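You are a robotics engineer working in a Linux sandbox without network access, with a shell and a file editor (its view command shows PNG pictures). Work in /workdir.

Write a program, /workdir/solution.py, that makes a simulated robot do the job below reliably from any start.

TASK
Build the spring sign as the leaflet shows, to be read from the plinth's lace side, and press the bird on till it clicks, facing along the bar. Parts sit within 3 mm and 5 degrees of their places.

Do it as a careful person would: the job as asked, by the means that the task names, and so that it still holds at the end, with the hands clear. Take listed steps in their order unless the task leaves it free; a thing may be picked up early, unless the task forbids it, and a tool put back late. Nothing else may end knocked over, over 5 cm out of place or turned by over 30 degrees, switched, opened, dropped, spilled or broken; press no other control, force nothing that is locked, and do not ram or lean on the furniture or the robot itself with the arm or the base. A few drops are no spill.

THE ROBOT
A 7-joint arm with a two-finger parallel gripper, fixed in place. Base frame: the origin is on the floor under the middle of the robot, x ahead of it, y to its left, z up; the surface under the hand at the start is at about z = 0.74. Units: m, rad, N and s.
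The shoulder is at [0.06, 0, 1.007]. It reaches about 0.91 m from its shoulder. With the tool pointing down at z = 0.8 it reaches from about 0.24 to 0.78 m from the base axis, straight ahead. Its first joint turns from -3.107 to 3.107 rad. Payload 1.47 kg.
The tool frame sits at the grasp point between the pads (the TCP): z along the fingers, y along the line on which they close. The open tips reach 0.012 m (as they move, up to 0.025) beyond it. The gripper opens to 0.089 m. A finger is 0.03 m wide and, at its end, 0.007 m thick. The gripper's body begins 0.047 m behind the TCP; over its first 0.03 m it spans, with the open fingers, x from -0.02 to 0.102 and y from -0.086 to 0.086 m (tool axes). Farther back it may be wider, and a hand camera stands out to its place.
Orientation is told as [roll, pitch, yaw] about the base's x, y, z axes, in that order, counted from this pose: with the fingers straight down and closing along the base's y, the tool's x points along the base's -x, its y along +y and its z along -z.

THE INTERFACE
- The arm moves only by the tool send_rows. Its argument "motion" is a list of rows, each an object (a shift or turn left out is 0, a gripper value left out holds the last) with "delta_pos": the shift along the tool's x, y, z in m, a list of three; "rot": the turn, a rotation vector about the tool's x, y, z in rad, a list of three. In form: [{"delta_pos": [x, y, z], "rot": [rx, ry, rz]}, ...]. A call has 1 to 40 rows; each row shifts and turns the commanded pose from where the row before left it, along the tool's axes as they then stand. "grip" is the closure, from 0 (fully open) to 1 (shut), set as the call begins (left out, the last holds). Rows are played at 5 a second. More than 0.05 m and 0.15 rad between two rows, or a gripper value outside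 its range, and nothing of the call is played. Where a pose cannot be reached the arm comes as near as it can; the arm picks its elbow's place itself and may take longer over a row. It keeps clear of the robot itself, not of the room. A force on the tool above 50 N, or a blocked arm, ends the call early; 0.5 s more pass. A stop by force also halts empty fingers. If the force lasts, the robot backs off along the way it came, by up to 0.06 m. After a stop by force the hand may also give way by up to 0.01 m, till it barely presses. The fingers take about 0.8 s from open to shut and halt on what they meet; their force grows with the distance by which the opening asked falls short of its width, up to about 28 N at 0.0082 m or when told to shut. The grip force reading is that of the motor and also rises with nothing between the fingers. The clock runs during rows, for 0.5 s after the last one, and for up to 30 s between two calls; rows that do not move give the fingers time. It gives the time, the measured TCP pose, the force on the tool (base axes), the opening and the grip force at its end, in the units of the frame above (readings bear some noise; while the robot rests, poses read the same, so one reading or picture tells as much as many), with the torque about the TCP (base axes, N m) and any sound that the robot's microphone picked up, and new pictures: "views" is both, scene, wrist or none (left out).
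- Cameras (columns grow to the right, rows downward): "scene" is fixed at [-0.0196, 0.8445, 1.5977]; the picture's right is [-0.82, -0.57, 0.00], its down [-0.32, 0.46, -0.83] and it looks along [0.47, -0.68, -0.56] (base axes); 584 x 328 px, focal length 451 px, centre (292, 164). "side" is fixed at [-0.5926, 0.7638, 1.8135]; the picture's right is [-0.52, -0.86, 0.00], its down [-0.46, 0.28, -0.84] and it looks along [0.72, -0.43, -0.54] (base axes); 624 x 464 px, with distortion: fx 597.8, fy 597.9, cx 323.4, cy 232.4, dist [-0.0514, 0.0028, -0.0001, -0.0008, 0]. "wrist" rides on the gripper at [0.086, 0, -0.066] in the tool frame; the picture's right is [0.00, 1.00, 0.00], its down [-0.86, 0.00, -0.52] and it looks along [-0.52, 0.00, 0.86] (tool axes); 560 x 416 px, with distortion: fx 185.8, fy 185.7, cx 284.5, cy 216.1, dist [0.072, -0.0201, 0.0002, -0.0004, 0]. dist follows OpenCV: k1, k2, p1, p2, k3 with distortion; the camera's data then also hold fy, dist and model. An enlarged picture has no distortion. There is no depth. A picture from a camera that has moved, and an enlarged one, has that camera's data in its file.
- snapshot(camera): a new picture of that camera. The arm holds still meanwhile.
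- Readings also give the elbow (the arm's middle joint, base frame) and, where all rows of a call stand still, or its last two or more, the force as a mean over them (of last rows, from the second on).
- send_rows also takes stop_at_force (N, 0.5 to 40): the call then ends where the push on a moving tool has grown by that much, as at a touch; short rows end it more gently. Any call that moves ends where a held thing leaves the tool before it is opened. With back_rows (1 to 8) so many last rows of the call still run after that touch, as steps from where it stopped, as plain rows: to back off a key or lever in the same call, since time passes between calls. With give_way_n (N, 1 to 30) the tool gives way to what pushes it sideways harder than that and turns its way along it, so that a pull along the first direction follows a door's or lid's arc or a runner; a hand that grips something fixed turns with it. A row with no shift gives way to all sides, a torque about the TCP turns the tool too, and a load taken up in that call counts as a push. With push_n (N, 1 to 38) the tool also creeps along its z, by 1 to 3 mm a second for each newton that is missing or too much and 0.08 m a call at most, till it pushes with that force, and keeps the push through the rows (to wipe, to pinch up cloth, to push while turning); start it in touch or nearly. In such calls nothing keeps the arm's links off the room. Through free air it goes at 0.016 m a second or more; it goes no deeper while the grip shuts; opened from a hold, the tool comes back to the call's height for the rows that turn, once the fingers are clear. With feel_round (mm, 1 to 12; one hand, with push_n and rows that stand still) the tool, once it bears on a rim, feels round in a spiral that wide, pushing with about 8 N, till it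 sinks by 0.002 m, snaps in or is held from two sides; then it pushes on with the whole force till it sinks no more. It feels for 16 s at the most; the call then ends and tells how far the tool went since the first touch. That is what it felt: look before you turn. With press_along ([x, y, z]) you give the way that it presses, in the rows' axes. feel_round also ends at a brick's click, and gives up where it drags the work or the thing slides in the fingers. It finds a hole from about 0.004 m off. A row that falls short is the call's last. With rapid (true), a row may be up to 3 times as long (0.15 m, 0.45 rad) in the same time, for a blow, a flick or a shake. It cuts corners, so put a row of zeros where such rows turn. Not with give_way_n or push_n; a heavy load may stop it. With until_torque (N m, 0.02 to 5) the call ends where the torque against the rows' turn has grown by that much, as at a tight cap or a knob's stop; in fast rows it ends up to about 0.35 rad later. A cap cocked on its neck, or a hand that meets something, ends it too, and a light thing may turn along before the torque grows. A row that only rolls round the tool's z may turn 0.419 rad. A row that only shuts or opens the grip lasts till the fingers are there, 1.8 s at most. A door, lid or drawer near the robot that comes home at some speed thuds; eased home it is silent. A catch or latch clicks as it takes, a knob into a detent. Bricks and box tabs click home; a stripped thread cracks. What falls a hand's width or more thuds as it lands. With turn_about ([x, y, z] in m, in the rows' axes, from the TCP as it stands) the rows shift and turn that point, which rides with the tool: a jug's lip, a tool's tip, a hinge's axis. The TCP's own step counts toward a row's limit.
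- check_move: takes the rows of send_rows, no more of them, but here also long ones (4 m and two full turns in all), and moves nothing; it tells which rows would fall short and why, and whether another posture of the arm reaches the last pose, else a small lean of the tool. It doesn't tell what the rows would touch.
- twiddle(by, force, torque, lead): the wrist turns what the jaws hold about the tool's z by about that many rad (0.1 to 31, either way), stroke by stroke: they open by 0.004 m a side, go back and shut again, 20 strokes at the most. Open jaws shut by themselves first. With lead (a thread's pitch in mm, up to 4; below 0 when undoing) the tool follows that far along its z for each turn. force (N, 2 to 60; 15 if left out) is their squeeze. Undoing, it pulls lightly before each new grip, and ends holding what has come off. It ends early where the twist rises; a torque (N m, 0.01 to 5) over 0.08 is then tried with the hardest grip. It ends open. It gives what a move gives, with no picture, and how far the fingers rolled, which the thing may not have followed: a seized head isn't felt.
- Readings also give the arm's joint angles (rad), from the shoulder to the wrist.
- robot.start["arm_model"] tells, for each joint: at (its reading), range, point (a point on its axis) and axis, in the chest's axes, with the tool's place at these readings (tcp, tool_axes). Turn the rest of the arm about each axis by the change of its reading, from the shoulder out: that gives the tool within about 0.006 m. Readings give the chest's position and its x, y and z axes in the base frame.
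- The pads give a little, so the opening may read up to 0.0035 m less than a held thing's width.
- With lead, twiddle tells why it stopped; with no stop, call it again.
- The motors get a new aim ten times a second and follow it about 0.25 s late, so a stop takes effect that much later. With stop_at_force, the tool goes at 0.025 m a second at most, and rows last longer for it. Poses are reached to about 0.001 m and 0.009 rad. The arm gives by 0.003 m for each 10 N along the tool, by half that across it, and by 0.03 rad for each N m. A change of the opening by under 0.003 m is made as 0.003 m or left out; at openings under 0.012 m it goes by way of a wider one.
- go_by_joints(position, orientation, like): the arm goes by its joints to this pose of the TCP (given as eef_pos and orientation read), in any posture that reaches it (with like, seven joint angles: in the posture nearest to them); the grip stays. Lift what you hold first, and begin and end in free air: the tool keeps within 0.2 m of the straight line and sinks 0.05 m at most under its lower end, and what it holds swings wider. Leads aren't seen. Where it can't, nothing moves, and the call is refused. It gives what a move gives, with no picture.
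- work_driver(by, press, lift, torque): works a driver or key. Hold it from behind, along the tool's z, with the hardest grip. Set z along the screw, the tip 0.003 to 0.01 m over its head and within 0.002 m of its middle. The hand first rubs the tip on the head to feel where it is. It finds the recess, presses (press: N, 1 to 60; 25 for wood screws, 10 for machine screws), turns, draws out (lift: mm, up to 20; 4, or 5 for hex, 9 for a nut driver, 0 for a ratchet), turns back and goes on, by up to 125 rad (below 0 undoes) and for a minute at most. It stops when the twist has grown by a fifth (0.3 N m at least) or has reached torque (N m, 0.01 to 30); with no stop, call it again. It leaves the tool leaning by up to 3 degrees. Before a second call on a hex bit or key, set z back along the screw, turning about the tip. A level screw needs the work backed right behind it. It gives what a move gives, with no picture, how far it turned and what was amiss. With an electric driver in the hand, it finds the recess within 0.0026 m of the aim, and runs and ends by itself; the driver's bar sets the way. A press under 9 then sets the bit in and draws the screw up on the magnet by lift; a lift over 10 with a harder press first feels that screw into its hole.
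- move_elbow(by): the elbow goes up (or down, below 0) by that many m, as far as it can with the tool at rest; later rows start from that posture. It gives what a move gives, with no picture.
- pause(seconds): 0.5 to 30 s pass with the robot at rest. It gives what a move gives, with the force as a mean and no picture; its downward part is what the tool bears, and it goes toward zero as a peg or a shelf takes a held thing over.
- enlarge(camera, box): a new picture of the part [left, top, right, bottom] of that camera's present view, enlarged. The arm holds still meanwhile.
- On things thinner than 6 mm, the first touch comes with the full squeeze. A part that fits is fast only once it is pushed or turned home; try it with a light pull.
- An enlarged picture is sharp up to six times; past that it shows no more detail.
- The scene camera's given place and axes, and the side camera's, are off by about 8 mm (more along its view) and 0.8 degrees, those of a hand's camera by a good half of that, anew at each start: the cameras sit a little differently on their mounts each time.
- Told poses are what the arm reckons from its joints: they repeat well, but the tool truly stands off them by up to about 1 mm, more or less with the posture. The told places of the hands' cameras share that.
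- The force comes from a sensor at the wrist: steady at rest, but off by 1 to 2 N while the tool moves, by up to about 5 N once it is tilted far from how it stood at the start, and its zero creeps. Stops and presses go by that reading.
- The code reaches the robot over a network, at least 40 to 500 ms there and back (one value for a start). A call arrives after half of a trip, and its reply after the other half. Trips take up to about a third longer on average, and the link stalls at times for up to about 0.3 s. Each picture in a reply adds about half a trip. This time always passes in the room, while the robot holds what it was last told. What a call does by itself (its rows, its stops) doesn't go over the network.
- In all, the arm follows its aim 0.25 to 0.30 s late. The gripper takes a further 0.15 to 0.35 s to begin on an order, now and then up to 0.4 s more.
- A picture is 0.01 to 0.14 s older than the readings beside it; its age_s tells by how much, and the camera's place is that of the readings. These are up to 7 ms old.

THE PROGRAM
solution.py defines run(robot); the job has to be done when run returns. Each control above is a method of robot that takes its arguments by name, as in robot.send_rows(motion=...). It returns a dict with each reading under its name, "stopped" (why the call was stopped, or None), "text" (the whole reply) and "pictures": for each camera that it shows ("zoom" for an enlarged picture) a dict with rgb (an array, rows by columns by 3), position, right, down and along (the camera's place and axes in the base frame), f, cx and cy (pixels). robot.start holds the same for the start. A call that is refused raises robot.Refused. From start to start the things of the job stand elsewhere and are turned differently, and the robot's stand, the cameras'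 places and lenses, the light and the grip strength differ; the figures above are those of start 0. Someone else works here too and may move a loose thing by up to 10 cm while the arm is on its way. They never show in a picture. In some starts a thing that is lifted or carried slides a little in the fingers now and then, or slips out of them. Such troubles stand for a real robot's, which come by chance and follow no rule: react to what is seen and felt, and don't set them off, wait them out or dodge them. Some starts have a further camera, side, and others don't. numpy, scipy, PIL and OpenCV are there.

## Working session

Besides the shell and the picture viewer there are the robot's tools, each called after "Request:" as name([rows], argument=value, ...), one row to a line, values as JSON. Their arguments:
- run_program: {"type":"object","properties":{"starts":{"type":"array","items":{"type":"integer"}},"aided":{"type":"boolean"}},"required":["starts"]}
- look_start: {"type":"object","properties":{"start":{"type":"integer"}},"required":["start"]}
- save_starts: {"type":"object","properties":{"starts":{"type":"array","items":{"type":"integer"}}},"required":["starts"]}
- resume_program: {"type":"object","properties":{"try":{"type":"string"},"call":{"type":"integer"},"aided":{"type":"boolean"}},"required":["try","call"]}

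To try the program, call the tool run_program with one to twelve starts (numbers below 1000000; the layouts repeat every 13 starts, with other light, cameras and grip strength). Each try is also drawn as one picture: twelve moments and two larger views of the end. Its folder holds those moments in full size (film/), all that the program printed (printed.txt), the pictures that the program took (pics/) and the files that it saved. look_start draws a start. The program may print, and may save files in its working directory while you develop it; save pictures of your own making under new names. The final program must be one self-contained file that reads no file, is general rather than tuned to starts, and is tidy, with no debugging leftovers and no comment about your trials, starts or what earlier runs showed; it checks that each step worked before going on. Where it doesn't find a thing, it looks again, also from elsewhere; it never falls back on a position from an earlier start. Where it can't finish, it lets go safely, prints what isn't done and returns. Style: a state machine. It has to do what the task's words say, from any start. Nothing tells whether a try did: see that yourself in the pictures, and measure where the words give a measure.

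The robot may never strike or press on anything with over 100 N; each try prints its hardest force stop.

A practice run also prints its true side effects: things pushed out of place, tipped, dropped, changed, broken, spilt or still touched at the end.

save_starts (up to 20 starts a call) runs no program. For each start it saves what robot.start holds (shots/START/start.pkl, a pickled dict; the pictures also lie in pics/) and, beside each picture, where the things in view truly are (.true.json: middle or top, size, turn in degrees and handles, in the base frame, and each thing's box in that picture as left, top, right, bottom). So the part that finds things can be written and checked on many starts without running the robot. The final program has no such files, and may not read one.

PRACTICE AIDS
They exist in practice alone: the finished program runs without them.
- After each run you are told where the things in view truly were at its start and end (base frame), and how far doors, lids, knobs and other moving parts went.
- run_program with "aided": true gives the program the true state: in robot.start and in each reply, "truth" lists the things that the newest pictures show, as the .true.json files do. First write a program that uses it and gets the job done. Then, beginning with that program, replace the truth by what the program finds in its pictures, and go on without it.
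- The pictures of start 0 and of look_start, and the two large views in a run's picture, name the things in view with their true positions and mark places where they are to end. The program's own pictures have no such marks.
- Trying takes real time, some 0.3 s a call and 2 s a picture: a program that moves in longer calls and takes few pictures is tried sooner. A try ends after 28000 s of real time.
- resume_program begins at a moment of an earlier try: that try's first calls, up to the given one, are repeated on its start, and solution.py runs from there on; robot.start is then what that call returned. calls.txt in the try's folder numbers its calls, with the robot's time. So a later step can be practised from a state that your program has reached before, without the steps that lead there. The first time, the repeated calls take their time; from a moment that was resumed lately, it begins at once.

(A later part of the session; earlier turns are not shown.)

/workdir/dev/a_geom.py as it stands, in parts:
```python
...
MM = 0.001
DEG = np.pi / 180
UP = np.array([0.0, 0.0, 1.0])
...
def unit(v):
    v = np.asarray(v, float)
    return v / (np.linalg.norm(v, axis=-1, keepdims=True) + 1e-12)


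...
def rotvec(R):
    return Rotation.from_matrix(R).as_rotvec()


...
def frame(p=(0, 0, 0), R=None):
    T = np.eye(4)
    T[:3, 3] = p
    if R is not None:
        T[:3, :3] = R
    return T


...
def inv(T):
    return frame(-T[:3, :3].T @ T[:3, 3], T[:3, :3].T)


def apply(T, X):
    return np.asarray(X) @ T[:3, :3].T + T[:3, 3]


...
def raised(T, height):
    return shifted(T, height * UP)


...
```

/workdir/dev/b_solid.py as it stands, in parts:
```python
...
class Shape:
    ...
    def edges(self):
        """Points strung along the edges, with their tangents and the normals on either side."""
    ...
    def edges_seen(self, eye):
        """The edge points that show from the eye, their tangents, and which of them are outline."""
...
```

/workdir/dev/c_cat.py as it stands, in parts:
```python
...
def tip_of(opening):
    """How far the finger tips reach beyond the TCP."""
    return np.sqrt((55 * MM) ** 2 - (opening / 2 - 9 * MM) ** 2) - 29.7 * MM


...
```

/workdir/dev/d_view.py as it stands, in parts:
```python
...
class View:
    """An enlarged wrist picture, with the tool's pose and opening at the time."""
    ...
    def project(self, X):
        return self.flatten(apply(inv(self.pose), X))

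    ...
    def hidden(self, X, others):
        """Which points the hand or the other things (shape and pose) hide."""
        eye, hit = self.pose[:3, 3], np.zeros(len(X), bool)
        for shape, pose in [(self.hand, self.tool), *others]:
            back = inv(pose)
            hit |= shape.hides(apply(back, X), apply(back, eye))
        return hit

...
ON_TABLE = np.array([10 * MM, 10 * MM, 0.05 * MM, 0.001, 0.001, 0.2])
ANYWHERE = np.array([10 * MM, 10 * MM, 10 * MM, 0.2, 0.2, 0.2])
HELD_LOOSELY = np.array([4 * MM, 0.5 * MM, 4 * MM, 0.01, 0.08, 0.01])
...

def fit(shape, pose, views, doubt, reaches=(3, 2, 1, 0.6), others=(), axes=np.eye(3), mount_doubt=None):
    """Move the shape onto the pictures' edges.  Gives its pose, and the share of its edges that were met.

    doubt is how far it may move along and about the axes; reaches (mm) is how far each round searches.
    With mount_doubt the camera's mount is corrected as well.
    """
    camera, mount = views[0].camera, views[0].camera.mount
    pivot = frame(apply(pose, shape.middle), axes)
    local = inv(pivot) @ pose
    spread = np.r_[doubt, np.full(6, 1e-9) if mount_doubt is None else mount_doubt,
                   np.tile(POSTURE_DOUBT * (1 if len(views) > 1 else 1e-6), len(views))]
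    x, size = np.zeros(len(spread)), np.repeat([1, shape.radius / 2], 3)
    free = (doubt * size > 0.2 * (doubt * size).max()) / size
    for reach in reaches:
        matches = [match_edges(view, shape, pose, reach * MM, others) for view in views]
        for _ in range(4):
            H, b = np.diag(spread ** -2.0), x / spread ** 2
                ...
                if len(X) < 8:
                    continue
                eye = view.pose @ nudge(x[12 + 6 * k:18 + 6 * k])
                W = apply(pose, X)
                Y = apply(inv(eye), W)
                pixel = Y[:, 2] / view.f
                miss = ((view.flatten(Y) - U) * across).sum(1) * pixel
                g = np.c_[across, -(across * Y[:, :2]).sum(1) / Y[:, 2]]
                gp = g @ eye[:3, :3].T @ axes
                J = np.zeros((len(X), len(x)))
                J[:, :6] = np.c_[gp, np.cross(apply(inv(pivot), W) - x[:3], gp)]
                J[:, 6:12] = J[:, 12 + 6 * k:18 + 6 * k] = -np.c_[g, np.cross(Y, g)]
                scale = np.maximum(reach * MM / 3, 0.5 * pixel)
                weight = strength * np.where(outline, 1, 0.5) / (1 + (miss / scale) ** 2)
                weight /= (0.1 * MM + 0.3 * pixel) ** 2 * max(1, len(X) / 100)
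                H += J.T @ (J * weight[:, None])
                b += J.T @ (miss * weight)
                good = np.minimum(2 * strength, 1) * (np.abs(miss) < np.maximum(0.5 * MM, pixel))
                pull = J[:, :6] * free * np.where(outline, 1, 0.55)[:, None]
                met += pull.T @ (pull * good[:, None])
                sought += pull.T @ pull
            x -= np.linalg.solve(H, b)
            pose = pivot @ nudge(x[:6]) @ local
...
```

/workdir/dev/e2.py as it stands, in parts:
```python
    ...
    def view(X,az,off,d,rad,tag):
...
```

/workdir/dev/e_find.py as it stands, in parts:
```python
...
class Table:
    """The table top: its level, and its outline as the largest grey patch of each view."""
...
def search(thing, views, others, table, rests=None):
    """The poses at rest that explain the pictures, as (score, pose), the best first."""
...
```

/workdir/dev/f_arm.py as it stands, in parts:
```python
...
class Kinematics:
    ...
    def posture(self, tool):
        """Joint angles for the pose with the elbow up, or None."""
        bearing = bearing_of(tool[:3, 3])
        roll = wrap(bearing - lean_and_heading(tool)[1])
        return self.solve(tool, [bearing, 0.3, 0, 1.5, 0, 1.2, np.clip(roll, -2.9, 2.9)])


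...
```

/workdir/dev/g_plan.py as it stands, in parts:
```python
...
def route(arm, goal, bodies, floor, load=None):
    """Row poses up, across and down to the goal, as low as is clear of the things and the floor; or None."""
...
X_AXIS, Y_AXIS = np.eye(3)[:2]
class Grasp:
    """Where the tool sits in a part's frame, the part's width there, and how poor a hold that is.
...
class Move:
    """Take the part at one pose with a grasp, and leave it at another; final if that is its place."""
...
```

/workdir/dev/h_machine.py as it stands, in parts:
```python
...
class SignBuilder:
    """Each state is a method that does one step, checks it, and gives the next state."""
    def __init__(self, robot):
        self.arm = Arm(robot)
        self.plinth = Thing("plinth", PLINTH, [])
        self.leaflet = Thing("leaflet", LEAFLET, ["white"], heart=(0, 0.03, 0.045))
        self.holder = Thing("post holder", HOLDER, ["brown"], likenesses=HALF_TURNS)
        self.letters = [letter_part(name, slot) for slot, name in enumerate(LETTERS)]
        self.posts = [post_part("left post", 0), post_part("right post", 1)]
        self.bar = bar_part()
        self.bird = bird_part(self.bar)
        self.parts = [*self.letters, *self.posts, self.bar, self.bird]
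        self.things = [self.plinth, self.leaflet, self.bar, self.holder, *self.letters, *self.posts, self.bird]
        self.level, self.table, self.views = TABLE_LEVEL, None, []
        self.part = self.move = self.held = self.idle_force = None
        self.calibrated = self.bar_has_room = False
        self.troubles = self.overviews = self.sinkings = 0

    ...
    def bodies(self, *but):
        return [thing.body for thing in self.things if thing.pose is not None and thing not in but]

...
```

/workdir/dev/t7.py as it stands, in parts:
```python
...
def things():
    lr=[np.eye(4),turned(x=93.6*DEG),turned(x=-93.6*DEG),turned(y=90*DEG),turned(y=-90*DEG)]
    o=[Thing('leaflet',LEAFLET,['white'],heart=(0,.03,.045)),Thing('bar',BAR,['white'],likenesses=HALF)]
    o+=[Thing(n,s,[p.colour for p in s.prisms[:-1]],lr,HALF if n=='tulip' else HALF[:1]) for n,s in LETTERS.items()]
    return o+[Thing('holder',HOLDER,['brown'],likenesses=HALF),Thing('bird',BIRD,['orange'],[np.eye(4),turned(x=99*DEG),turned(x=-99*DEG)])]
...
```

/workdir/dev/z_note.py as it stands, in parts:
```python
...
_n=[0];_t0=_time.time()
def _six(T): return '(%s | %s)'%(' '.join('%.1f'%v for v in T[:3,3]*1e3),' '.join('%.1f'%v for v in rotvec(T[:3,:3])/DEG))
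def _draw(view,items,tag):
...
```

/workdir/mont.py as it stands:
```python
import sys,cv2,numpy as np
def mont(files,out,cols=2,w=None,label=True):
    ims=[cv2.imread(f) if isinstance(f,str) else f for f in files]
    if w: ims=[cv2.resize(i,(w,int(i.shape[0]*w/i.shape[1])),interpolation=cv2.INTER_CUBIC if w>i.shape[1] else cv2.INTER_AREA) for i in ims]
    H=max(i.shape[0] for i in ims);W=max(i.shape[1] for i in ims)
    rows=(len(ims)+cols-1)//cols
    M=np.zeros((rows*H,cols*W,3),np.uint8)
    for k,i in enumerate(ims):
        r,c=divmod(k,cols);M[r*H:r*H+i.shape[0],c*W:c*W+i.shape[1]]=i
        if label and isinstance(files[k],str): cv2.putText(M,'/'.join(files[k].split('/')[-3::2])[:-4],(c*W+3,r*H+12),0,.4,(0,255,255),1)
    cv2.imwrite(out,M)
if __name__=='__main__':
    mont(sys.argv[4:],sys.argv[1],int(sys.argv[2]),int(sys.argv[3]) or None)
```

```bash
cd /workdir && grep -E 'went|closed|trouble' runs/016_start8/notes.txt | cut -c1-200 | head -24; echo; grep -E 'went' runs/016_start3/notes.txt | cut -c1-200 | head -8;  grep -E 'went' runs/016_start1/notes.txt | cut -c1-200 | head -8; sed -n 40,60p runs/016_start8/calls.txt | tr '\n' ';'; python3 -c "
import pickle;s=pickle.load(open('shots/0/start.pkl','rb'));print(s['arm_model'])"
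```

```text
 37 c28 went left post: short 2 mm 0.01 q [-0.8  0.3  0.9  2.2  0.5  0.4 -1.2] to (618.5 120.9 906.8 | -143.8 -68.6 -44.5)
 43 c39 closed left post: w 12.0 err (-0.0 0.5 0.1 | 0.3 0.4 0.2) F [ 0.3 -0.1 -0.2] q [ 0.   0.9  0.5  1.1 -0.3  1.2 -1. ]
 54 c56 went left post: short 2 mm 0.01 q [-0.3 -0.3  0.9  2.7  0.6  0.1 -0.3] to (468.6 190.0 916.7 | -165.9 -23.6 -51.3)
 55 c58 went right post: short 1 mm 0.00 q [-1.8 -0.3  2.4  2.2  0.4  0.1 -0.1] to (552.3 320.6 906.8 | -161.3 -35.9 -49.9)
 57 c60 went right post: short 0 mm 0.01 q [-2.4 -0.3  2.6  2.1  1.   0.6 -1.6] to (613.1 169.3 906.8 | -140.5 -73.2 -43.5)
 58 c62 went right post: short 1 mm 0.01 q [-2.3 -0.9  2.4  1.   0.6  1.3 -0.2] to (688.2 292.0 919.0 | -175.3 -35.8 -7.3)
 62 c70 closed right post: w 12.0 err (-0.6 -0.3 -0.1 | -0.1 0.0 -0.4) F [0.3 0.4 0.2] q [-2.3 -1.   2.5  1.1  0.6  1.2 -0.2]
 66 c75 went right post: short 2 mm 0.00 q [-2.9 -0.7  2.5  1.4  0.5  1.2 -1.8] to (668.3 -148.4 914.6 | -144.7 -103.6 -5.6)
 72 c83 went right post: short 0 mm 0.01 q [-3.1 -0.6  2.6  1.4  0.4  1.2 -1.7] to (667.1 -148.0 914.2 | -144.4 -103.4 -6.0)
 85 c91 felt right post: off (0.9 0.1 -3.8 | 0.6 -0.3 0.6) F [-0.5 -1.3  8.4]  ['the tool went since the first touch: [-0.002, 0.0003, -0.001]']
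 87 c94 went right post: short 1 mm 0.00 q [-3.  -0.6  2.6  1.4  0.4  1.2 -1.7] to (667.0 -148.6 913.5 | -144.2 -102.8 -7.1)
 99 c99 felt right post: off (1.8 2.6 12.8 | 0.5 0.3 -0.6) F [1.4 1.1 7.3]  ['the tool went since the first touch: [-0.0012, -0.0027, -0.0012]']
101 c102 went right post: short 1 mm 0.01 q [-3.  -0.7  2.5  1.4  0.5  1.2 -1.8] to (666.0 -150.3 911.7 | -143.5 -101.8 -8.6)
110 c107 felt right post: off (-0.1 0.1 -1.9 | -1.1 0.0 0.1) F [-0.4  0.1  0.6] stopped in row 5: it sank and bears agai ['the tool went since the first touch: [0.0028, -0.0007, -0.0164]']
113 c112 went right post: short 0 mm 0.00 q [-3.  -0.7  2.1  1.7  1.2  1.4 -2.1] to (585.7 -272.4 913.9 | -147.6 -62.8 -45.6)
115 c115 went right post: short 1 mm 0.00 q [-1.3 -0.3  1.2  2.6  1.   0.1 -0.7] to (527.4 -102.3 913.9 | 166.9 -20.4 51.6)
116 c118 went bar: short 0 mm 0.00 q [-2.1 -0.3  2.3  2.3  0.6  0.1 -0.3] to (620.0 35.5 892.8 | 170.6 -6.4 52.8)
117 c120 went bar: short 1 mm 0.00 q [-2.6 -0.3  2.4  2.2  1.1  0.2 -1. ] to (620.0 -133.0 892.8 | 170.6 -6.4 52.8)
120 c123 went bar: short 1 mm 0.01 q [-3.  -1.   2.7  1.   0.4  1.2  1.2] to (751.1 -54.4 831.1 | -132.8 121.4 0.0)
123 c130 closed bar: w 22.1 err (-0.3 0.1 0.7 | -0.1 -0.2 -0.2) F [-0.7  0.3  0. ] q [-2.9 -1.2  2.4  1.   0.7  1.2  1.1]
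129 c134 went bar: short 2 mm 0.01 q [-2.4 -0.1  2.5  2.   0.1  1.  -1.7] to (548.8 36.4 930.9 | 114.4 138.9 -0.2)
139 c149 went bar: short 1 mm 0.01 q [-2.7 -0.2  2.1  1.9  0.8  1.3 -1.9] to (553.5 -138.2 1012.4 | -136.0 -79.1 -42.1)
140 c151 went bar: short 1 mm 0.01 q [-2.7  0.6  2.8  2.6 -0.5  0.5  0.5] to (480.0 49.3 1012.4 | -171.9 -0.5 -53.2)
142 c154 went bird: short 1 mm 0.01 q [-2.8  0.3  2.4  2.5 -0.2  0.8 -0.8] to (400.1 -155.8 878.8 | 172.7 50.8 0.0)

  4 c2 went : short 1 mm 0.01 q [ 2.1  1.5 -2.1  2.2  1.3  1.4 -0.2] to (460.0 270.0 1040.0 | 173.5 -0.0 48.0)
 63 c59 went left post: short 1 mm 0.01 q [-0.3 -0.3  0.9  2.7  0.6  0.1 -0.2] to (471.3 191.7 913.8 | -165.9 -23.4 -51.3)
 64 c61 went right post: short 0 mm 0.00 q [-1.9 -0.4  2.5  2.1  0.4  0.2 -0.2] to (584.6 350.9 904.2 | -160.8 -37.1 -49.7)
 65 c63 went right post: short 1 mm 0.00 q [-2.3 -0.3  2.7  2.1  0.8  0.2 -0.7] to (634.7 213.1 904.2 | -160.8 -37.1 -49.7)
 68 c66 went right post: short 1 mm 0.01 q [-2.6 -0.9  2.8  1.   0.4  1.1  2.5] to (718.6 319.5 918.7 | -74.5 148.7 9.5)
 77 c79 went right post: short 1 mm 0.01 q [-3.1 -0.7  2.5  1.4  0.7  1.3  1.3] to (666.5 -152.1 910.1 | -97.2 136.2 13.0)
 84 c89 went right post: short 1 mm 0.00 q [-3.  -0.4  2.5  1.8  0.3  1.1  0.7] to (567.1 -212.3 911.5 | 143.8 -108.3 0.0)
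 85 c91 went right post: short 0 mm 0.00 q [-2.2  0.   2.2  2.4 -1.   0.5  1.5] to (560.4 -54.5 913.7 | 149.1 -60.2 46.1)
 33 c26 went left post: short 1 mm 0.00 q [-0.3 -0.2  0.8  2.4  0.2  0.9 -1.7] to (404.6 187.9 898.3 | 96.4 152.0 0.0)
 37 c30 went left post: short 2 mm 0.01 q [-0.4  0.3  0.9  2.  -0.3  1.   2.3] to (518.2 216.7 919.0 | -121.1 133.0 -0.1)
227 c290 went bird: short 0 mm 0.00 q [-0.1 -0.3  0.8  2.2 -0.2  0.7  0.9] to (449.6 308.6 1040.0 | 173.5 -0.0 48.0)
245 c317 went bird: short 2 mm 0.01 q [-0.2 -0.2  0.8  2.2 -0.2  0.7  0.8] to (497.6 283.7 1040.0 | 173.5 -0.0 48.0)
40 79.8 s send_rows;41 80.0 s enlarge;42 80.3 s enlarge;43 82.9 s send_rows;44 83.1 s enlarge;45 83.3 s enlarge;46 85.0 s send_rows;47 85.9 s send_rows;48 86.8 s send_rows;49 88.9 s send_rows;50 90.2 s send_rows;51 92.3 s send_rows;52 94.0 s send_rows;53 96.3 s send_rows;54 96.5 s enlarge;55 100.2 s send_rows;56 101.6 s move_elbow;57 101.8 s enlarge;58 104.0 s send_rows;59 104.2 s enlarge;60 106.5 s send_rows;{'at': [-0.4475, 0.01763, -0.02443, 1.94395, 0.00035, 1.18037, 2.66913], 'range': [[-3.05433, 3.05433], [-2.02458, 2.05949], [-3.05433, 3.05433], [-0.05236, 3.15905], [-3.05433, 3.05433], [-1.65806, 3.10669], [-3.05433, 3.05433]], 'point': [[0.06, 0.0, 0.0], [0.06, 0.0, 0.0], [0.0647, -0.0022, 0.293], [0.1114, -0.0261, 0.292], [0.4197, -0.1835, 0.2332], [0.4197, -0.1835, 0.2332], [0.4874, -0.2181, 0.1362]], 'axis': [[0.0, 0.0, 1.0], [0.4327, 0.9015, 0.0], [0.0159, -0.0077, 0.9998], [0.4547, 0.8907, -0.0004], [0.8234, -0.4205, -0.381], [0.4548, 0.8906, -0.0001], [-0.0004, 0.0001, -1.0]], 'slides': [False, False, False, False, False, False, False], 'tcp': [0.4873, -0.2181, -0.0136], 'tool_axes': [[-1.0, -0.0003, 0.0004], [-0.0003, 1.0, 0.0001], [-0.0004, 0.0001, -1.0]]}
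```

```bash
cd /workdir && grep -E 'went|closed|trouble' runs/016_start8/notes.txt | cut -c1-160 | sed -n 25,50p; cat > dev/lib2.py <<'E'
import glob,pickle,sys,time,io
def note(*a): pass
for _f in sorted(glob.glob('/workdir/dev/[a-h]_*.py')): exec(compile(open(_f).read(),_f,'exec'))
sys.path.insert(0,'/workdir')
from mont import mont
np.set_printoptions(suppress=True,linewidth=200,precision=2)
def six(T): return '(%s | %s)'%(' '.join('%.1f'%v for v in T[:3,3]*1e3),' '.join('%.1f'%v for v in rotvec(T[:3,:3])/DEG))
class FakeRobot:
    class Refused(Exception): pass
    def __init__(s,start): s.start=pickle.load(open(f'/workdir/shots/{start%13}/start.pkl','rb'))
_B={}
def restore(d,start=0,b=None):
    if b is None:
        if 'b' not in _B: _B['b']=SignBuilder(FakeRobot(start))
        b=_B['b']
    for k in('level','calibrated','bar_has_room','troubles','overviews','sinkings','held','idle_force'):
        if k in d: setattr(b,k,d[k])
    if d['table'] is not None: b.table=Table.__new__(Table);b.table.__dict__.update(d['table'])
    for t,(p,f,n) in zip(b.things,d['things']): t.pose,t.fitted,t.picks=p,f,n
    b.arm.camera.__dict__.update(d['cam']);b.arm.kinematics.__dict__.update(d['kin'])
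    b.part=None if d['part'] is None else b.things[d['part']]
    if d['move'] is not None:
        g=Grasp.__new__(Grasp);g.__dict__.update(d['move'][0]);b.move=Move(g,*d['move'][1:])
    if 'arm' in d: b.arm.tool,b.arm.joints,b.arm.opening=d['arm']
    return b
def records(run,start):
    f=open(f'/workdir/runs/{run}_start{start}/data.pkl','rb')
    while True:
        try: yield pickle.load(f)
        except EOFError: return
def views_of(V,b):
    return [View({'rgb':cv2.imdecode(j,1)[...,::-1].copy(),'f':f,'cx':c[0]+.5,'cy':c[1]+.5},t,o,b.arm.camera) for j,f,c,t,o in V]
def draw(view,items,scale=1):
    im=np.clip(view.raw,0,255).astype(np.uint8)[...,::-1].copy()
    if scale!=1: im=cv2.resize(im,None,fx=scale,fy=scale,interpolation=cv2.INTER_CUBIC)
    for shape,pose in items:
        X,_,o=shape.edges_seen(apply(inv(pose),view.pose[:3,3]))
        if not len(X): continue
        W=apply(pose,X);h=view.hidden(W,[])
        for u,oo in zip((view.project(W[~h])+.5)*scale-.5,o[~h]):
            x,y=int(round(u[0])),int(round(u[1]))
            if 0<=x<im.shape[1] and 0<=y<im.shape[0]: im[y:y+2,x:x+2]=(0,255,0) if oo else (255,255,0)
    return im
E
cat > dev/t15.py <<'E'
exec(open('/workdir/dev/lib2.py').read())
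S=pickle.load(open('runs/016_start8/states.pkl','rb'))
print([(k,v[0]) for k,v in S.items() if 175<k<230])
for r in records('016',8):
    if r[0]=='locate' and r[1]==182: rec=r
b=restore(S[182][1] if S[182][0]!='RECOVER' else S[182][1],8)
for t in b.things: print(t.name,None if t.pose is None else six(t.pose))
arm=b.arm;arm.tool=rec[2][-1][3];arm.opening=.088;arm.joints=arm.kinematics.posture(arm.tool);print(arm.joints)
goal=raised(b.move.start@b.move.grasp.entry,.06);print(six(goal),arm.kinematics.posture(goal))
k=arm.kinematics;old=k.solve
def solve(t,j):
    r=old(t,j);print(six(t),r);return r
k.solve=solve
print(route(arm,goal,b.bodies(),b.level+.1) is None)
E
OMP_NUM_THREADS=1 python3 dev/t15.py | cut -c1-150 | tail -60
```

```text
144 c157 went bird: short 1 mm 0.00 q [-2.9  0.3  2.4  2.5 -0.3  0.8  1.2] to (382.5 -176.3 878.8 | 130.3 -124.2 0.0)
146 c160 went bird: short 0 mm 0.00 q [-2.9 -0.3  2.5  2.2  0.3  0.7  0.8] to (485.0 -204.1 823.9 | -131.5 121.9 1.2)
149 c166 closed bird: w 54.8 err (-0.2 0.8 -0.8 | 0.0 0.0 -0.2) F [-0.1  0.1  0. ] q [-2.8 -0.5  2.3  2.2  0.7  0.7  0.6]
154 c170 went bird: short 1 mm 0.00 q [-3.  -0.8  2.4  1.6  0.6  1.  -1.9] to (577.8 -289.8 790.7 | -155.2 -90.7 3.2)
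158 c178 went bird: short 1 mm 0.01 q [-2.9 -0.3  2.3  2.   0.3  0.9 -1.8] to (491.3 -253.1 878.8 | 154.1 93.1 0.0)
160 c181 went bird: short 1 mm 0.00 q [-3.  -0.5  2.4  1.8  0.4  1.   1.8] to (551.9 -271.0 878.8 | 50.0 -172.9 -0.0)
162 c182 trouble bird: APPROACH no clear way at (551.4 -270.8 878.8 | -49.7 172.9 0.2) from (492.0 -253.7 878.9 | -153.8 -93.2 0.3) w 88.3
164 c184 went bird: short 2 mm 0.01 q [-1.8  0.3  2.6  2.3 -0.7  0.9  1.2] to (430.5 297.0 1040.0 | 173.5 -0.0 48.0)
186 c215 closed bird: w 54.8 err (-0.1 -0.2 -0.7 | 0.3 -0.1 -0.2) F [ 0.8  0.3 -0.4] q [-1.2  1.   0.5  1.4  0.6  1.2 -2.2]
197 c225 trouble bird: LOCATE no clear way at (562.5 -266.4 843.8 | 36.2 136.0 -13.4) from (575.8 -295.9 815.9 | -117.4 -68.6 -66.3) w 88.3
200 c228 went bird: short 2 mm 0.01 q [ 0.   0.1  0.8  1.8  2.6 -1.  -2.1] to (463.5 230.2 1040.0 | 173.5 -0.0 48.0)
218 c258 closed bird: w 12.0 err (-0.2 0.1 0.6 | 0.2 0.3 0.0) F [-0.3  0.   0.2] q [-0.9  0.7  0.4  1.7 -0.4  0.8 -1.3]
[(182, 'RECOVER'), (183, 'TAKE_STOCK'), (198, 'LOCATE'), (203, 'APPROACH'), (206, 'GRIP'), (217, 'CARRY'), (219, 'SET_DOWN'), (222, 'LET_GO'), (224, '
plinth (637.3 4.7 736.7 | 0.1 0.0 -79.0)
leaflet (832.2 36.2 742.4 | 0.0 0.2 -76.1)
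bar (637.3 4.2 858.2 | -0.4 0.6 -79.0)
post holder (693.9 269.5 739.8 | 0.1 0.0 -81.9)
S (857.8 -229.3 739.8 | -0.0 -0.0 64.8)
P (814.1 357.2 739.9 | 0.0 -0.1 131.2)
R (534.6 -149.4 739.8 | -0.0 0.0 -135.1)
tulip (422.2 -26.2 739.8 | 0.0 -0.0 103.2)
N (478.5 -80.1 739.8 | 0.0 0.0 -67.5)
G (479.1 201.4 739.8 | 0.1 0.0 52.1)
left post (606.9 158.5 754.5 | 0.1 -0.1 -79.0)
right post (666.2 -149.8 753.7 | -0.2 0.2 -79.0)
bird (595.5 -255.9 752.7 | 96.6 -25.4 -21.7)
[-0.51  0.39  0.    1.79  0.    0.96  2.07]
(573.2 -295.3 826.7 | -117.4 -68.4 -66.4) [-0.91  0.86  0.08  1.41  0.9   1.43 -2.31]
(551.4 -270.8 901.7 | -49.7 172.9 0.2) [-0.51  0.36  0.    1.76  0.    1.02  2.07]
(552.0 -271.4 901.7 | -57.3 169.3 1.8) [-0.52  0.37  0.01  1.76  0.03  1.02  1.96]
(552.5 -272.1 901.7 | -64.7 165.3 3.2) [-0.54  0.37  0.02  1.75  0.06  1.02  1.84]
(553.1 -272.7 901.7 | -71.8 160.9 4.3) [-0.56  0.37  0.03  1.75  0.09  1.03  1.72]
(553.6 -273.3 901.7 | -78.6 156.1 5.3) [-0.58  0.38  0.03  1.74  0.11  1.03  1.61]
(554.2 -273.9 901.7 | -85.1 151.0 6.1) [-0.59  0.38  0.04  1.74  0.14  1.03  1.49]
(554.8 -274.6 901.7 | -91.2 145.5 6.6) [-0.61  0.38  0.05  1.73  0.16  1.04  1.38]
(555.3 -275.2 901.7 | -97.0 139.8 7.0) [-0.63  0.39  0.06  1.73  0.19  1.04  1.26]
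(555.9 -275.8 901.7 | -102.4 133.9 7.1) [-0.64  0.39  0.07  1.72  0.22  1.05  1.15]
(556.4 -276.5 901.7 | -107.5 127.7 7.1) [-0.66  0.4   0.08  1.72  0.24  1.06  1.03]
(557.0 -277.1 901.7 | -112.2 121.4 6.8) [-0.68  0.41  0.09  1.71  0.27  1.06  0.92]
(557.6 -277.7 901.7 | -116.6 114.9 6.3) [-0.7   0.41  0.1   1.7   0.29  1.07  0.8 ]
(558.1 -278.3 901.7 | -120.6 108.2 5.6) [-0.71  0.42  0.1   1.7   0.31  1.08  0.69]
(558.7 -279.0 901.7 | -124.3 101.4 4.7) [-0.73  0.43  0.11  1.69  0.34  1.09  0.58]
(559.2 -279.6 901.7 | -127.6 94.6 3.7) [-0.75  0.44  0.12  1.68  0.36  1.1   0.47]
(559.8 -280.2 901.7 | -130.5 87.6 2.4) [-0.76  0.44  0.13  1.67  0.38  1.11  0.36]
(560.4 -280.9 901.7 | -133.1 80.7 1.0) [-0.78  0.45  0.14  1.67  0.4   1.12  0.25]
(560.9 -281.5 901.7 | -135.4 73.7 -0.6) [-0.79  0.46  0.15  1.66  0.42  1.13  0.14]
(561.5 -282.1 901.7 | -137.4 66.6 -2.3) [-0.81  0.47  0.16  1.65  0.44  1.14  0.03]
(562.0 -282.7 901.7 | -139.0 59.6 -4.3) [-0.83  0.48  0.17  1.64  0.46  1.15 -0.08]
(562.6 -283.4 901.7 | -140.4 52.5 -6.3) [-0.84  0.49  0.17  1.63  0.48  1.17 -0.19]
(563.2 -284.0 901.7 | -141.4 45.5 -8.6) [-0.86  0.5   0.18  1.62  0.5   1.18 -0.3 ]
(563.7 -284.6 901.7 | -142.1 38.6 -10.9) [-0.87  0.51  0.19  1.61  0.52  1.19 -0.41]
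(564.3 -285.3 901.7 | -142.6 31.6 -13.4) [-0.89  0.53  0.2   1.6   0.53  1.2  -0.51]
(564.8 -285.9 901.7 | -142.8 24.8 -16.0) [-0.9   0.54  0.21  1.59  0.55  1.22 -0.62]
(565.4 -286.5 901.7 | -142.7 17.9 -18.8) [-0.92  0.55  0.22  1.58  0.57  1.23 -0.72]
(566.0 -287.1 901.7 | -142.3 11.2 -21.6) [-0.93  0.56  0.23  1.57  0.58  1.24 -0.83]
(566.5 -287.8 901.7 | -141.7 4.5 -24.6) [-0.95  0.58  0.24  1.56  0.6   1.26 -0.93]
(567.1 -288.4 901.7 | -140.9 -2.1 -27.6) [-0.96  0.59  0.24  1.55  0.61  1.27 -1.04]
(567.6 -289.0 901.7 | -139.8 -8.6 -30.8) [-0.97  0.6   0.25  1.54  0.63  1.28 -1.14]
(568.2 -289.7 901.7 | -138.5 -15.0 -34.0) [-0.99  0.62  0.26  1.53  0.64  1.3  -1.24]
(568.8 -290.3 901.7 | -137.0 -21.4 -37.4) [-1.    0.63  0.27  1.52  0.65  1.31 -1.35]
(569.3 -290.9 901.7 | -135.2 -27.6 -40.8) [-1.01  0.65  0.28  1.51  0.67  1.33 -1.45]
(569.9 -291.5 901.7 | -133.3 -33.7 -44.3) [-1.03  0.66  0.29  1.5   0.68  1.34 -1.55]
(570.4 -292.2 901.7 | -131.1 -39.8 -47.8) [-1.04  0.68  0.3   1.49  0.69  1.35 -1.65]
(571.0 -292.8 901.7 | -128.8 -45.7 -51.4) [-1.05  0.69  0.31  1.47  0.7   1.37 -1.75]
(571.6 -293.4 901.7 | -126.2 -51.6 -55.1) [-1.06  0.71  0.31  1.46  0.71  1.38 -1.85]
(572.1 -294.1 901.7 | -123.5 -57.3 -58.8) [-1.07  0.73  0.32  1.45  0.73  1.39 -1.95]
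(572.7 -294.7 901.7 | -120.5 -62.9 -62.6) [-1.08  0.74  0.33  1.44  0.74  1.41 -2.05]
(573.2 -295.3 901.7 | -117.4 -68.4 -66.4) [-1.1   0.76  0.34  1.43  0.75  1.42 -2.15]
(573.2 -295.3 876.7 | -117.4 -68.4 -66.4) [-1.09  0.8   0.34  1.43  0.74  1.39 -2.18]
(573.2 -295.3 851.7 | -117.4 -68.4 -66.4) [-1.09  0.84  0.34  1.43  0.74  1.36 -2.2 ]
(573.2 -295.3 826.7 | -117.4 -68.4 -66.4) [-1.08  0.89  0.33  1.43  0.73  1.33 -2.23]
False
```

```bash
cd /workdir && python3 mont.py v/a.png 3 560 runs/016_start8/d004*.jpg runs/016_start8/d005*.jpg runs/016_start8/d011*.jpg runs/016_start8/d012*.jpg runs/016_start8/d010*.jpg runs/016_start8/d003*.jpg; ./nt 016 3 'post' 200; ./nt 016 1 'post' 200
```

```text
 43 c33 located left post: lead 1.00 (688.7 361.6 745.8 | 0 -0.1 128.2) #1 #2
 43 c33 planned left post: w12 final True cost 0.2 tilt 10>9 end (607.8 158.3 755.3 | 0 -0.1 -79.0)
 45 c36 hover left post: sup 0.95 like 0.64 d (-0.3 0.8 0.2 | 0.1 0 0.1) #3
 48 c42 closed left post: w 12.0 err (-0.5 -0.6 -0.4 | -0.3 0.4 0.4) F [0. 0. 0.] q [ 0.3  0.9  0.4  1.1 -0.4  1.   0.3]
 51 c45 hold left post: sup 0.92 w 12.0 d (0.1 -0.2 -0.1 | 0 0.1 0) #4
 55 c49 hold left post: sup 0.98 w 12.0 d (0.1 -0.1 -0.2 | 0 0.1 0) #5
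 55 c49 base left post: 0.99 (0.6 -0.2 0.1 | 0 0 -0.1)
 58 c52 lined left post: off (0 -0.5 0.6 | 0.1 0 0)
 59 c53 sunk left post: off (0 0.6 0 | 0.1 0 0) F [ 0.6 -0.2  0.9] touch7  
 63 c60 base left post: 0.98 (-0.5 -0.1 0.2 | 0 0 0)
 63 c60 verified left post: sup 0.94 off (0.4 -0.6 1.2 | 0 0 0) #6 #7
 66 c64 located right post: lead 1.00 (720.0 320.8 745.7 | -0.2 0.1 128.2) #8 #9
 66 c64 planned right post: w12 final True cost 0.2 tilt 14>14 end (667.2 -150.2 756.0 | -0.1 0 70.9)
 69 c68 hover right post: sup 0.96 like 0.74 d (-0.3 -0.1 0.1 | -0.1 0 -0.1) #10
 72 c74 closed right post: w 12.0 err (-0.1 -0.1 0.1 | -0.4 -0.1 -0.1) F [0.7 0.  0.2] q [-2.4 -1.   2.6  1.1  0.7  1.   2.3]
 74 c77 hold right post: sup 0.94 w 12.0 d (0.2 0.3 -0.2 | 0.1 0 0) #11
 79 c81 hold right post: sup 0.87 w 12.0 d (0.1 0.2 -0.1 | 0.1 0.1 0) #12
 79 c81 base right post: 0.96 (0.7 -0.6 -1.1 | 0 -0.1 0.1)
 80 c83 lined right post: off (-0.2 -0.4 0.5 | 0 0.4 0.3)
 81 c84 sunk right post: off (-0.3 -0.6 0.2 | 0 0.4 0.3) F [0.5 0.3 1. ] touch7  
 85 c92 base right post: 0.97 (-0.2 0.7 -0.1 | 0 0 0)
 86 c92 verified right post: sup 0.79 off (0.1 0 0.3 | 0 0 0) #13 #14
 35 c29 located left post: lead 1.00 (518.5 216.7 745.8 | -0.1 -0.1 84.6) #1 #2
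 36 c29 planned left post: w12 final True cost 0 tilt 0>0 end (607.0 88.4 755.8 | 0 -0.1 -78.7)
 38 c32 hover left post: sup 0.96 like 0.68 d (-1.4 -0.2 0.6 | 0 0 -0.2) #3
 41 c39 closed left post: w 11.9 err (-0.6 0.1 -0.5 | 0 0.2 0.1) F [0.1 0.1 0.2] q [-0.4  0.4  0.9  2.  -0.4  0.9  2.4]
 42 c42 hold left post: sup 0.91 w 11.9 d (0.4 0.1 -0.1 | 0.1 -0.1 0) #4
 47 c46 hold left post: sup 0.96 w 11.9 d (1.2 0.1 -1.9 | -0.2 0.8 0.1) #5
 47 c46 base left post: 0.98 (-0.2 0.3 -0.8 | 0 0.1 -0.1)
 48 c48 lined left post: off (0.1 0.3 -0.3 | 0 -0.2 0.2)
 49 c49 sunk left post: off (0.3 0.5 -0.7 | 0 0 0) F [0.  0.4 0.7] touch7  
 53 c56 base left post: 0.96 (-0.3 0.6 0.1 | 0 0 0.1)
 53 c56 verified left post: sup 0.88 off (-0.2 -0.1 0.6 | 0.2 0 0) #6 #7
 57 c61 located right post: lead 1.00 (523.0 266.1 745.8 | -0.1 0 84.6) #8 #9
 58 c61 planned right post: w12 final True cost 0 tilt 0>0 end (669.5 -218.8 755.0 | 0.1 0 -78.6)
 60 c64 hover right post: sup 0.97 like 0.76 d (-0.7 -0.5 0.6 | 0 0 -0.1) #10
 62 c68 closed right post: w 11.9 err (0.4 -0.4 0.4 | 0 0 0.1) F [-0.1  0.4  0. ] q [ 0.9  0.4 -0.4  1.9  0.2  0.9  2.1]
 63 c71 hold right post: sup 0.91 w 11.9 d (0.5 0.1 -0.1 | 0 -0.2 0) #11
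 68 c74 hold right post: sup 0.85 w 11.9 d (0.3 -0.2 0 | -0.1 0 0) #12
 68 c74 base right post: 1.00 (0.3 -1.4 0.1 | 0 0 0)
 68 c75 lined right post: off (-0.4 0.1 -1.1 | 0.1 -0.1 0.1)
 69 c76 sunk right post: off (0.2 0.5 1.2 | 0.1 -0.2 0.1) F [-0.1  0.1  0.7] touch7  
 73 c83 base right post: 0.98 (0.1 -0.8 0.4 | 0 0 0.1)
 73 c83 verified right post: sup 0.94 off (0.1 -0.7 1.1 | -0.1 -0.2 0) #13 #14
```

View /workdir/v/a.png

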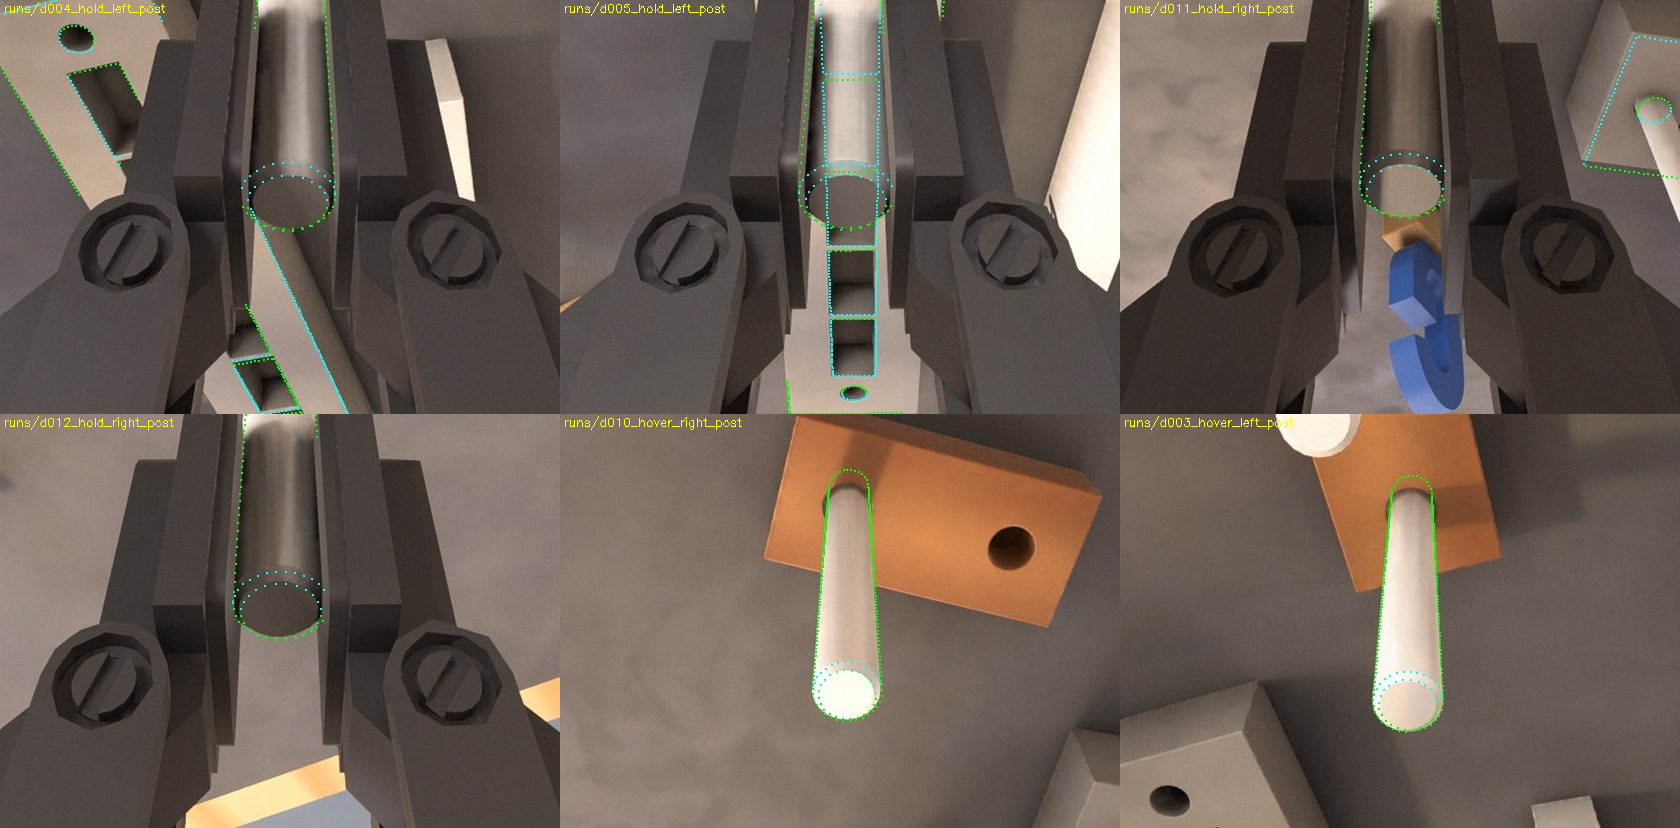

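```bash
cd /workdir && for f in runs/0{09,10,11,12,13,14,15,16}_*; do cat $f/notes.txt $f/printed.txt 2>/dev/null | grep -E 'hold|held|gauge' | python3 -c "
import sys,re
for l in sys.stdin:
    m=re.search(r'd \(([^)]*)\)',l)
    if m:
        v=[float(x) for x in m.group(1).replace('|',' ').split()]
        if max(map(abs,v))>1.9: print('$f',l.strip()[:120])
"; done; grep -h -i -E 'hold' runs/009_start3/printed.txt | head -30 | cut -c1-200
```

```text
runs/009_start3 122 hold tulip: sup 0.86 w 12.7 d (-0.6 0.5 -3.1 | 0.0 0.6 0.1) #28
runs/009_start3 126 hold tulip: sup 0.65 w 12.7 d (1.9 0.2 -0.4 | 0.2 -2.9 0.4) #29
runs/011_start3 48 hold S: sup 0.94 w 12.0 d (4.6 -1.3 -14.4 | -0.5 -6.5 0.8) #4
runs/011_start3 157 hold tulip: sup 0.91 w 12.7 d (0.1 -0.4 -4.0 | 0.1 0.9 0.1) #28
runs/012_start3 87 c101 hold right post: sup 0.94 w 12.0 d (2.1 0.6 -0.4 | 0.2 -0.6 -0.1) #13
runs/012_start3 116 c131 hold bar: sup 0.86 w 22.0 d (-2.3 0.2 1.1 | -0.0 0.8 -0.2) #22
runs/012_start3 214 c188 hold bar: sup 0.86 w 22.0 d (2.6 -0.2 -1.4 | 0.2 0.2 0.3) #29
runs/012_start3 231 c208 hold bar: sup 0.86 w 22.0 d (-3.0 -0.2 -5.0 | -0.1 -0.4 -0.1) #34
runs/012_start3 328 c275 hold bar: sup 0.85 w 22.0 d (-13.1 0.1 -4.3 | -0.1 0.6 -0.0) #41
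runs/012_start3 347 c300 hold bar: sup 0.88 w 22.0 d (-3.0 -0.2 -6.8 | -0.2 -0.1 0.1) #48
runs/012_start3 494 c438 hold bar: sup 0.84 w 22.0 d (-3.3 -0.2 -6.3 | -0.1 -0.1 0.1) #72
runs/012_start3 600 c517 hold bar: sup 0.91 w 22.0 d (0.3 -0.3 -3.5 | -0.2 -0.4 -0.1) #84
runs/012_start3 613 c538 hold bar: sup 0.88 w 22.0 d (-2.4 0.2 1.2 | 0.0 1.0 -0.2) #88
runs/012_start3 654 c567 hold bar: sup 0.92 w 22.0 d (2.1 -0.1 -1.1 | 0.2 -0.1 0.2) #91
runs/012_start3 675 c596 hold bar: sup 0.89 w 22.0 d (1.5 -0.3 -6.7 | -0.2 -0.6 0.1) #97
runs/012_start3 744 c694 hold bar: sup 0.90 w 22.0 d (-2.4 0.2 1.3 | 0.0 0.9 -0.2) #114
runs/012_start8 40 c40 hold left post: sup 0.95 w 12.0 d (1.0 -0.7 1.9 | -0.3 -2.2 -0.0) #4
runs/012_start8 64 c73 hold right post: sup 0.93 w 12.0 d (0.7 -0.5 -2.9 | -0.4 -0.8 -0.0) #12
runs/012_start8 89 c102 hold bar: sup 0.75 w 22.1 d (-7.9 -0.1 -2.6 | -0.1 -0.0 0.0) #20
runs/012_start8 94 c107 hold bar: sup 0.71 w 22.1 d (-5.6 0.0 0.3 | 0.1 -0.4 -0.0) #22
runs/012_start8 115 c123 hold bar: sup 0.83 w 22.1 d (-5.3 0.0 0.0 | 0.1 -0.6 0.0) #24
runs/012_start8 118 c128 hold bar: sup 0.73 w 22.1 d (-0.1 -0.0 -1.7 | 0.0 -4.8 0.0) #25
runs/012_start8 122 c135 hold bar: sup 0.68 w 22.1 d (-1.2 0.1 2.9 | -0.0 -1.8 -0.1) #26
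runs/012_start8 135 c152 hold bar: sup 0.76 w 22.1 d (14.5 -0.1 -15.9 | 0.1 -4.9 0.3) #28
runs/012_start8 147 c172 hold bar: sup 0.83 w 22.1 d (-9.8 -0.4 -0.5 | 0.0 0.6 0.1) #32
runs/012_start8 150 c174 hold bar: sup 0.86 w 22.1 d (-13.6 -0.0 0.4 | 0.0 -1.0 0.0) #33
runs/012_start8 156 c184 hold bar: sup 0.77 w 22.1 d (5.5 -0.0 -3.7 | -0.0 -7.6 0.1) #35
runs/012_start8 162 c192 hold bar: sup 0.68 w 22.1 d (7.3 -0.0 -3.8 | 0.0 -8.3 0.0) #36
runs/012_start8 167 c201 hold bar: sup 0.75 w 22.1 d (8.7 0.0 -2.1 | 0.0 -6.9 0.1) #37
runs/012_start8 204 c222 hold bar: sup 0.73 w 22.1 d (5.1 -0.0 -0.2 | -0.1 -0.5 0.0) #39
runs/012_start8 224 c233 hold bar: sup 0.86 w 22.1 d (3.0 -0.2 -3.7 | -0.4 0.0 0.0) #40
runs/012_start8 235 c251 hold bar: sup 0.85 w 22.1 d (-5.4 0.1 -0.7 | -0.0 0.5 -0.1) #44
runs/012_start8 237 c253 hold bar: sup 0.73 w 22.1 d (-9.7 -0.0 0.3 | -0.0 -0.6 -0.0) #45
runs/012_start8 239 c255 hold bar: sup 0.61 w 22.1 d (-9.2 0.0 -0.2 | -0.0 0.5 0.0) #46
runs/012_start8 242 c260 hold bar: sup 0.80 w 22.1 d (5.1 0.1 -1.5 | -0.0 -4.9 -0.1) #47
runs/012_start8 247 c270 hold bar: sup 0.69 w 22.1 d (5.6 -0.1 -3.3 | 0.1 -6.8 -0.0) #48
runs/012_start8 326 c325 hold bar: sup 0.89 w 22.1 d (-3.7 0.2 -0.8 | -0.1 0.5 -0.0) #56
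runs/012_start8 329 c327 hold bar: sup 0.87 w 22.1 d (3.5 -0.0 -4.1 | -0.1 -1.0 0.0) #57
runs/015_start1 57 c73 hold right post: sup 0.93 w 11.9 d (0.8 0.1 -2.2 | -0.2 1.0 0.0) #12
runs/015_start1 160 c322 hold bar: sup 0.90 w 22.1 d (-0.0 0.1 -4.0 | 0.1 -0.4 0.1) #20
runs/015_start8 43 c45 hold left post: sup 0.87 w 11.5 d (3.1 -0.7 -7.2 | -0.5 -2.5 -0.0) #5
runs/016_start1 165 c214 hold bird: sup 0.97 w 11.9 d (-0.5 0.1 -5.6 | 0.3 -0.1 0.3) #37
runs/016_start8 64 c73 hold right post: sup 0.88 w 12.0 d (1.3 -0.2 -4.6 | -0.3 0.9 0.2) #11
runs/016_start8 89 c96 hold right post: sup 0.91 w 12.0 d (2.0 0.4 0.9 | 0.2 -1.4 0.1) #14
runs/016_start8 102 c104 hold right post: sup 0.90 w 12.0 d (-2.8 -0.3 1.2 | -0.2 1.7 0.1) #15
```

```bash
cd /workdir && cp -r dev dev_old2 && python3 - <<'E'
import re
s=open('dev/d_view.py').read()
s=s.replace('''others=(), axes=np.eye(3), mount_doubt=None):
    """Move the shape onto the pictures' edges.  Gives its pose, and the share of its edges that were met.

    doubt is how far it may move along and about the axes; reaches (mm) is how far each round searches.
    With mount_doubt the camera's mount is corrected as well.
    """
    camera, mount = views[0].camera, views[0].camera.mount
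    pivot = frame(apply(pose, shape.middle), axes)
''','''others=(), pivot=None, mount_doubt=None):
    """Move the shape onto the pictures' edges.  Gives its pose, and the share of its edges that were met.

    doubt is how far it may move along and about the pivot's axes (else the base's, at its middle);
    reaches (mm) is how far each round searches.  With mount_doubt the camera's mount is corrected as well.
    """
    camera, mount = views[0].camera, views[0].camera.mount
    pivot = frame(apply(pose, shape.middle)) if pivot is None else pivot
''')
s=s.replace("gp = g @ eye[:3, :3].T @ axes","gp = g @ eye[:3, :3].T @ pivot[:3, :3]")
s=s.replace("max(1, len(X) / 100)","max(1, len(X) / NEFF)")
s=s.replace("ANYWHERE =","NEFF = 100\nANYWHERE =")
open('dev/d_view.py','w').write(s)
E
cat > dev/t16.py <<'E'
exec(open('/workdir/dev/lib2.py').read())
def pad_of(view):
    tool=view.tool
    up=unit(tool[2,:3]*(1,0,1))
    return tool@frame((tip_of(view.opening)-15*MM)*UP,np.c_[np.cross(Y_AXIS,up),Y_AXIS,up])
R=[(s,r) for s in(8,3,1) for r in records('016',s) if r[0]=='hold']
for s,r in R:
    b=restore(r[4],s)
    if sys.argv[1] not in b.part.name: continue
    V=views_of(r[2],b);pad=pad_of(V[0]);prior=V[0].tool@r[3]
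    out=[]
    for NEFF,D in((100,[.7,.4,5,10,80,10]),(20,[.7,.4,5,10,80,10]),(10,[.5,.4,5,10,80,10])):
        p,su=fit(b.part.shape,prior,V,np.array(D)*MM,pivot=pad)
        d=inv(pad)@p@inv(prior)@pad
        out.append('%.2f (%4.1f %4.1f %4.1f|%4.1f) foot %4.1f'%(su,*(d[:3,3]*1e3),rotvec(d[:3,:3])[1]/DEG,(apply(inv(pad),p[:3,3])-apply(inv(pad),prior[:3,3]))[0]*1e3))
    print(s,r[1],b.part.name[:5],'hx %4.1f'%(apply(r[3],(0,0,.105))[0]*1e3),' | '.join(out))
E
OMP_NUM_THREADS=1 python3 dev/t16.py post
```

```text
8 42 left  hx -0.1 0.97 ( 1.6  0.7 -1.8| 0.7) foot  0.2 | 0.97 ( 0.2  0.5 -0.6| 0.2) foot -0.2 | 0.96 ( 0.2  0.3 -0.5| 0.2) foot -0.2
8 45 left  hx -0.1 0.81 ( 1.2  0.5 -1.4| 0.5) foot  0.3 | 0.80 ( 0.5  0.6 -0.7| 0.2) foot  0.1 | 0.80 ( 0.2  0.6 -0.4| 0.1) foot  0.0
8 73 right hx  0.5 0.95 ( 2.0  0.2 -3.8| 0.6) foot  1.0 | 0.94 ( 0.8  0.3 -2.7| 0.1) foot  0.6 | 0.94 ( 0.2  0.3 -2.2|-0.1) foot  0.4
8 77 right hx -2.9 0.96 (-0.5  0.0 -0.7|-0.4) foot  0.3 | 0.95 (-0.2 -0.0 -1.0|-0.3) foot  0.3 | 0.95 (-0.0 -0.0 -1.1|-0.2) foot  0.3
8 85 right hx -2.4 0.96 (-0.3  0.0 -0.2|-0.7) foot  1.1 | 0.95 (-0.1  0.0 -0.4|-0.6) foot  1.1 | 0.95 (-0.0  0.0 -0.5|-0.6) foot  1.1
8 96 right hx -2.0 0.96 (-0.3 -0.0  0.7|-1.3) foot  2.1 | 0.96 (-0.1 -0.0  0.5|-1.2) foot  2.2 | 0.95 ( 0.0 -0.1  0.4|-1.2) foot  2.2
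8 104 right hx -1.4 0.94 ( 0.3  0.0  1.4| 1.7) foot -2.9 | 0.94 ( 0.2  0.0  1.4| 1.7) foot -2.9 | 0.94 ( 0.1  0.0  1.5| 1.6) foot -2.9
3 45 left  hx  0.3 0.94 ( 1.4 -0.3 -1.4| 0.5) foot  0.4 | 0.94 ( 0.8 -0.3 -0.8| 0.3) foot  0.3 | 0.94 ( 0.2 -0.2 -0.0| 0.1) foot  0.1
3 49 left  hx  0.1 0.99 ( 1.5 -0.3 -1.7| 0.5) foot  0.5 | 1.00 ( 0.9 -0.2 -1.1| 0.3) foot  0.3 | 0.99 ( 0.3 -0.2 -0.4| 0.1) foot  0.1
3 77 right hx  0.3 0.96 ( 0.8 -0.1 -0.5| 0.2) foot  0.4 | 0.97 ( 0.5 -0.1 -0.4| 0.1) foot  0.4 | 0.96 ( 0.2  0.2 -0.3|-0.1) foot  0.3
3 81 right hx  0.1 0.87 ( 1.5  0.1 -0.7| 0.6) foot  0.5 | 0.87 ( 0.7  0.1 -0.4| 0.2) foot  0.3 | 0.87 ( 0.2  0.1 -0.2| 0.0) foot  0.2
1 42 left  hx  0.6 0.95 ( 1.1  0.5 -0.7|-0.0) foot  1.1 | 0.95 ( 0.6  0.5 -0.3|-0.2) foot  0.9 | 0.92 ( 0.2 -0.1  0.0|-0.3) foot  0.8
1 46 left  hx  0.4 0.98 ( 1.6  0.5 -1.1| 0.5) foot  0.8 | 0.98 ( 0.8  0.5 -0.6| 0.1) foot  0.5 | 0.96 ( 0.3  0.5 -0.2|-0.0) foot  0.4
1 71 right hx -0.4 0.94 ( 1.1  0.0 -0.8|-0.0) foot  1.1 | 0.93 ( 0.5  0.1 -0.4|-0.3) foot  1.0 | 0.93 ( 0.2  0.1 -0.2|-0.4) foot  0.9
1 74 right hx -0.5 0.87 ( 1.3  0.0 -0.8| 0.3) foot  0.8 | 0.84 ( 0.5  0.1 -0.2|-0.0) foot  0.5 | 0.84 ( 0.2  0.1  0.1|-0.1) foot  0.4
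```

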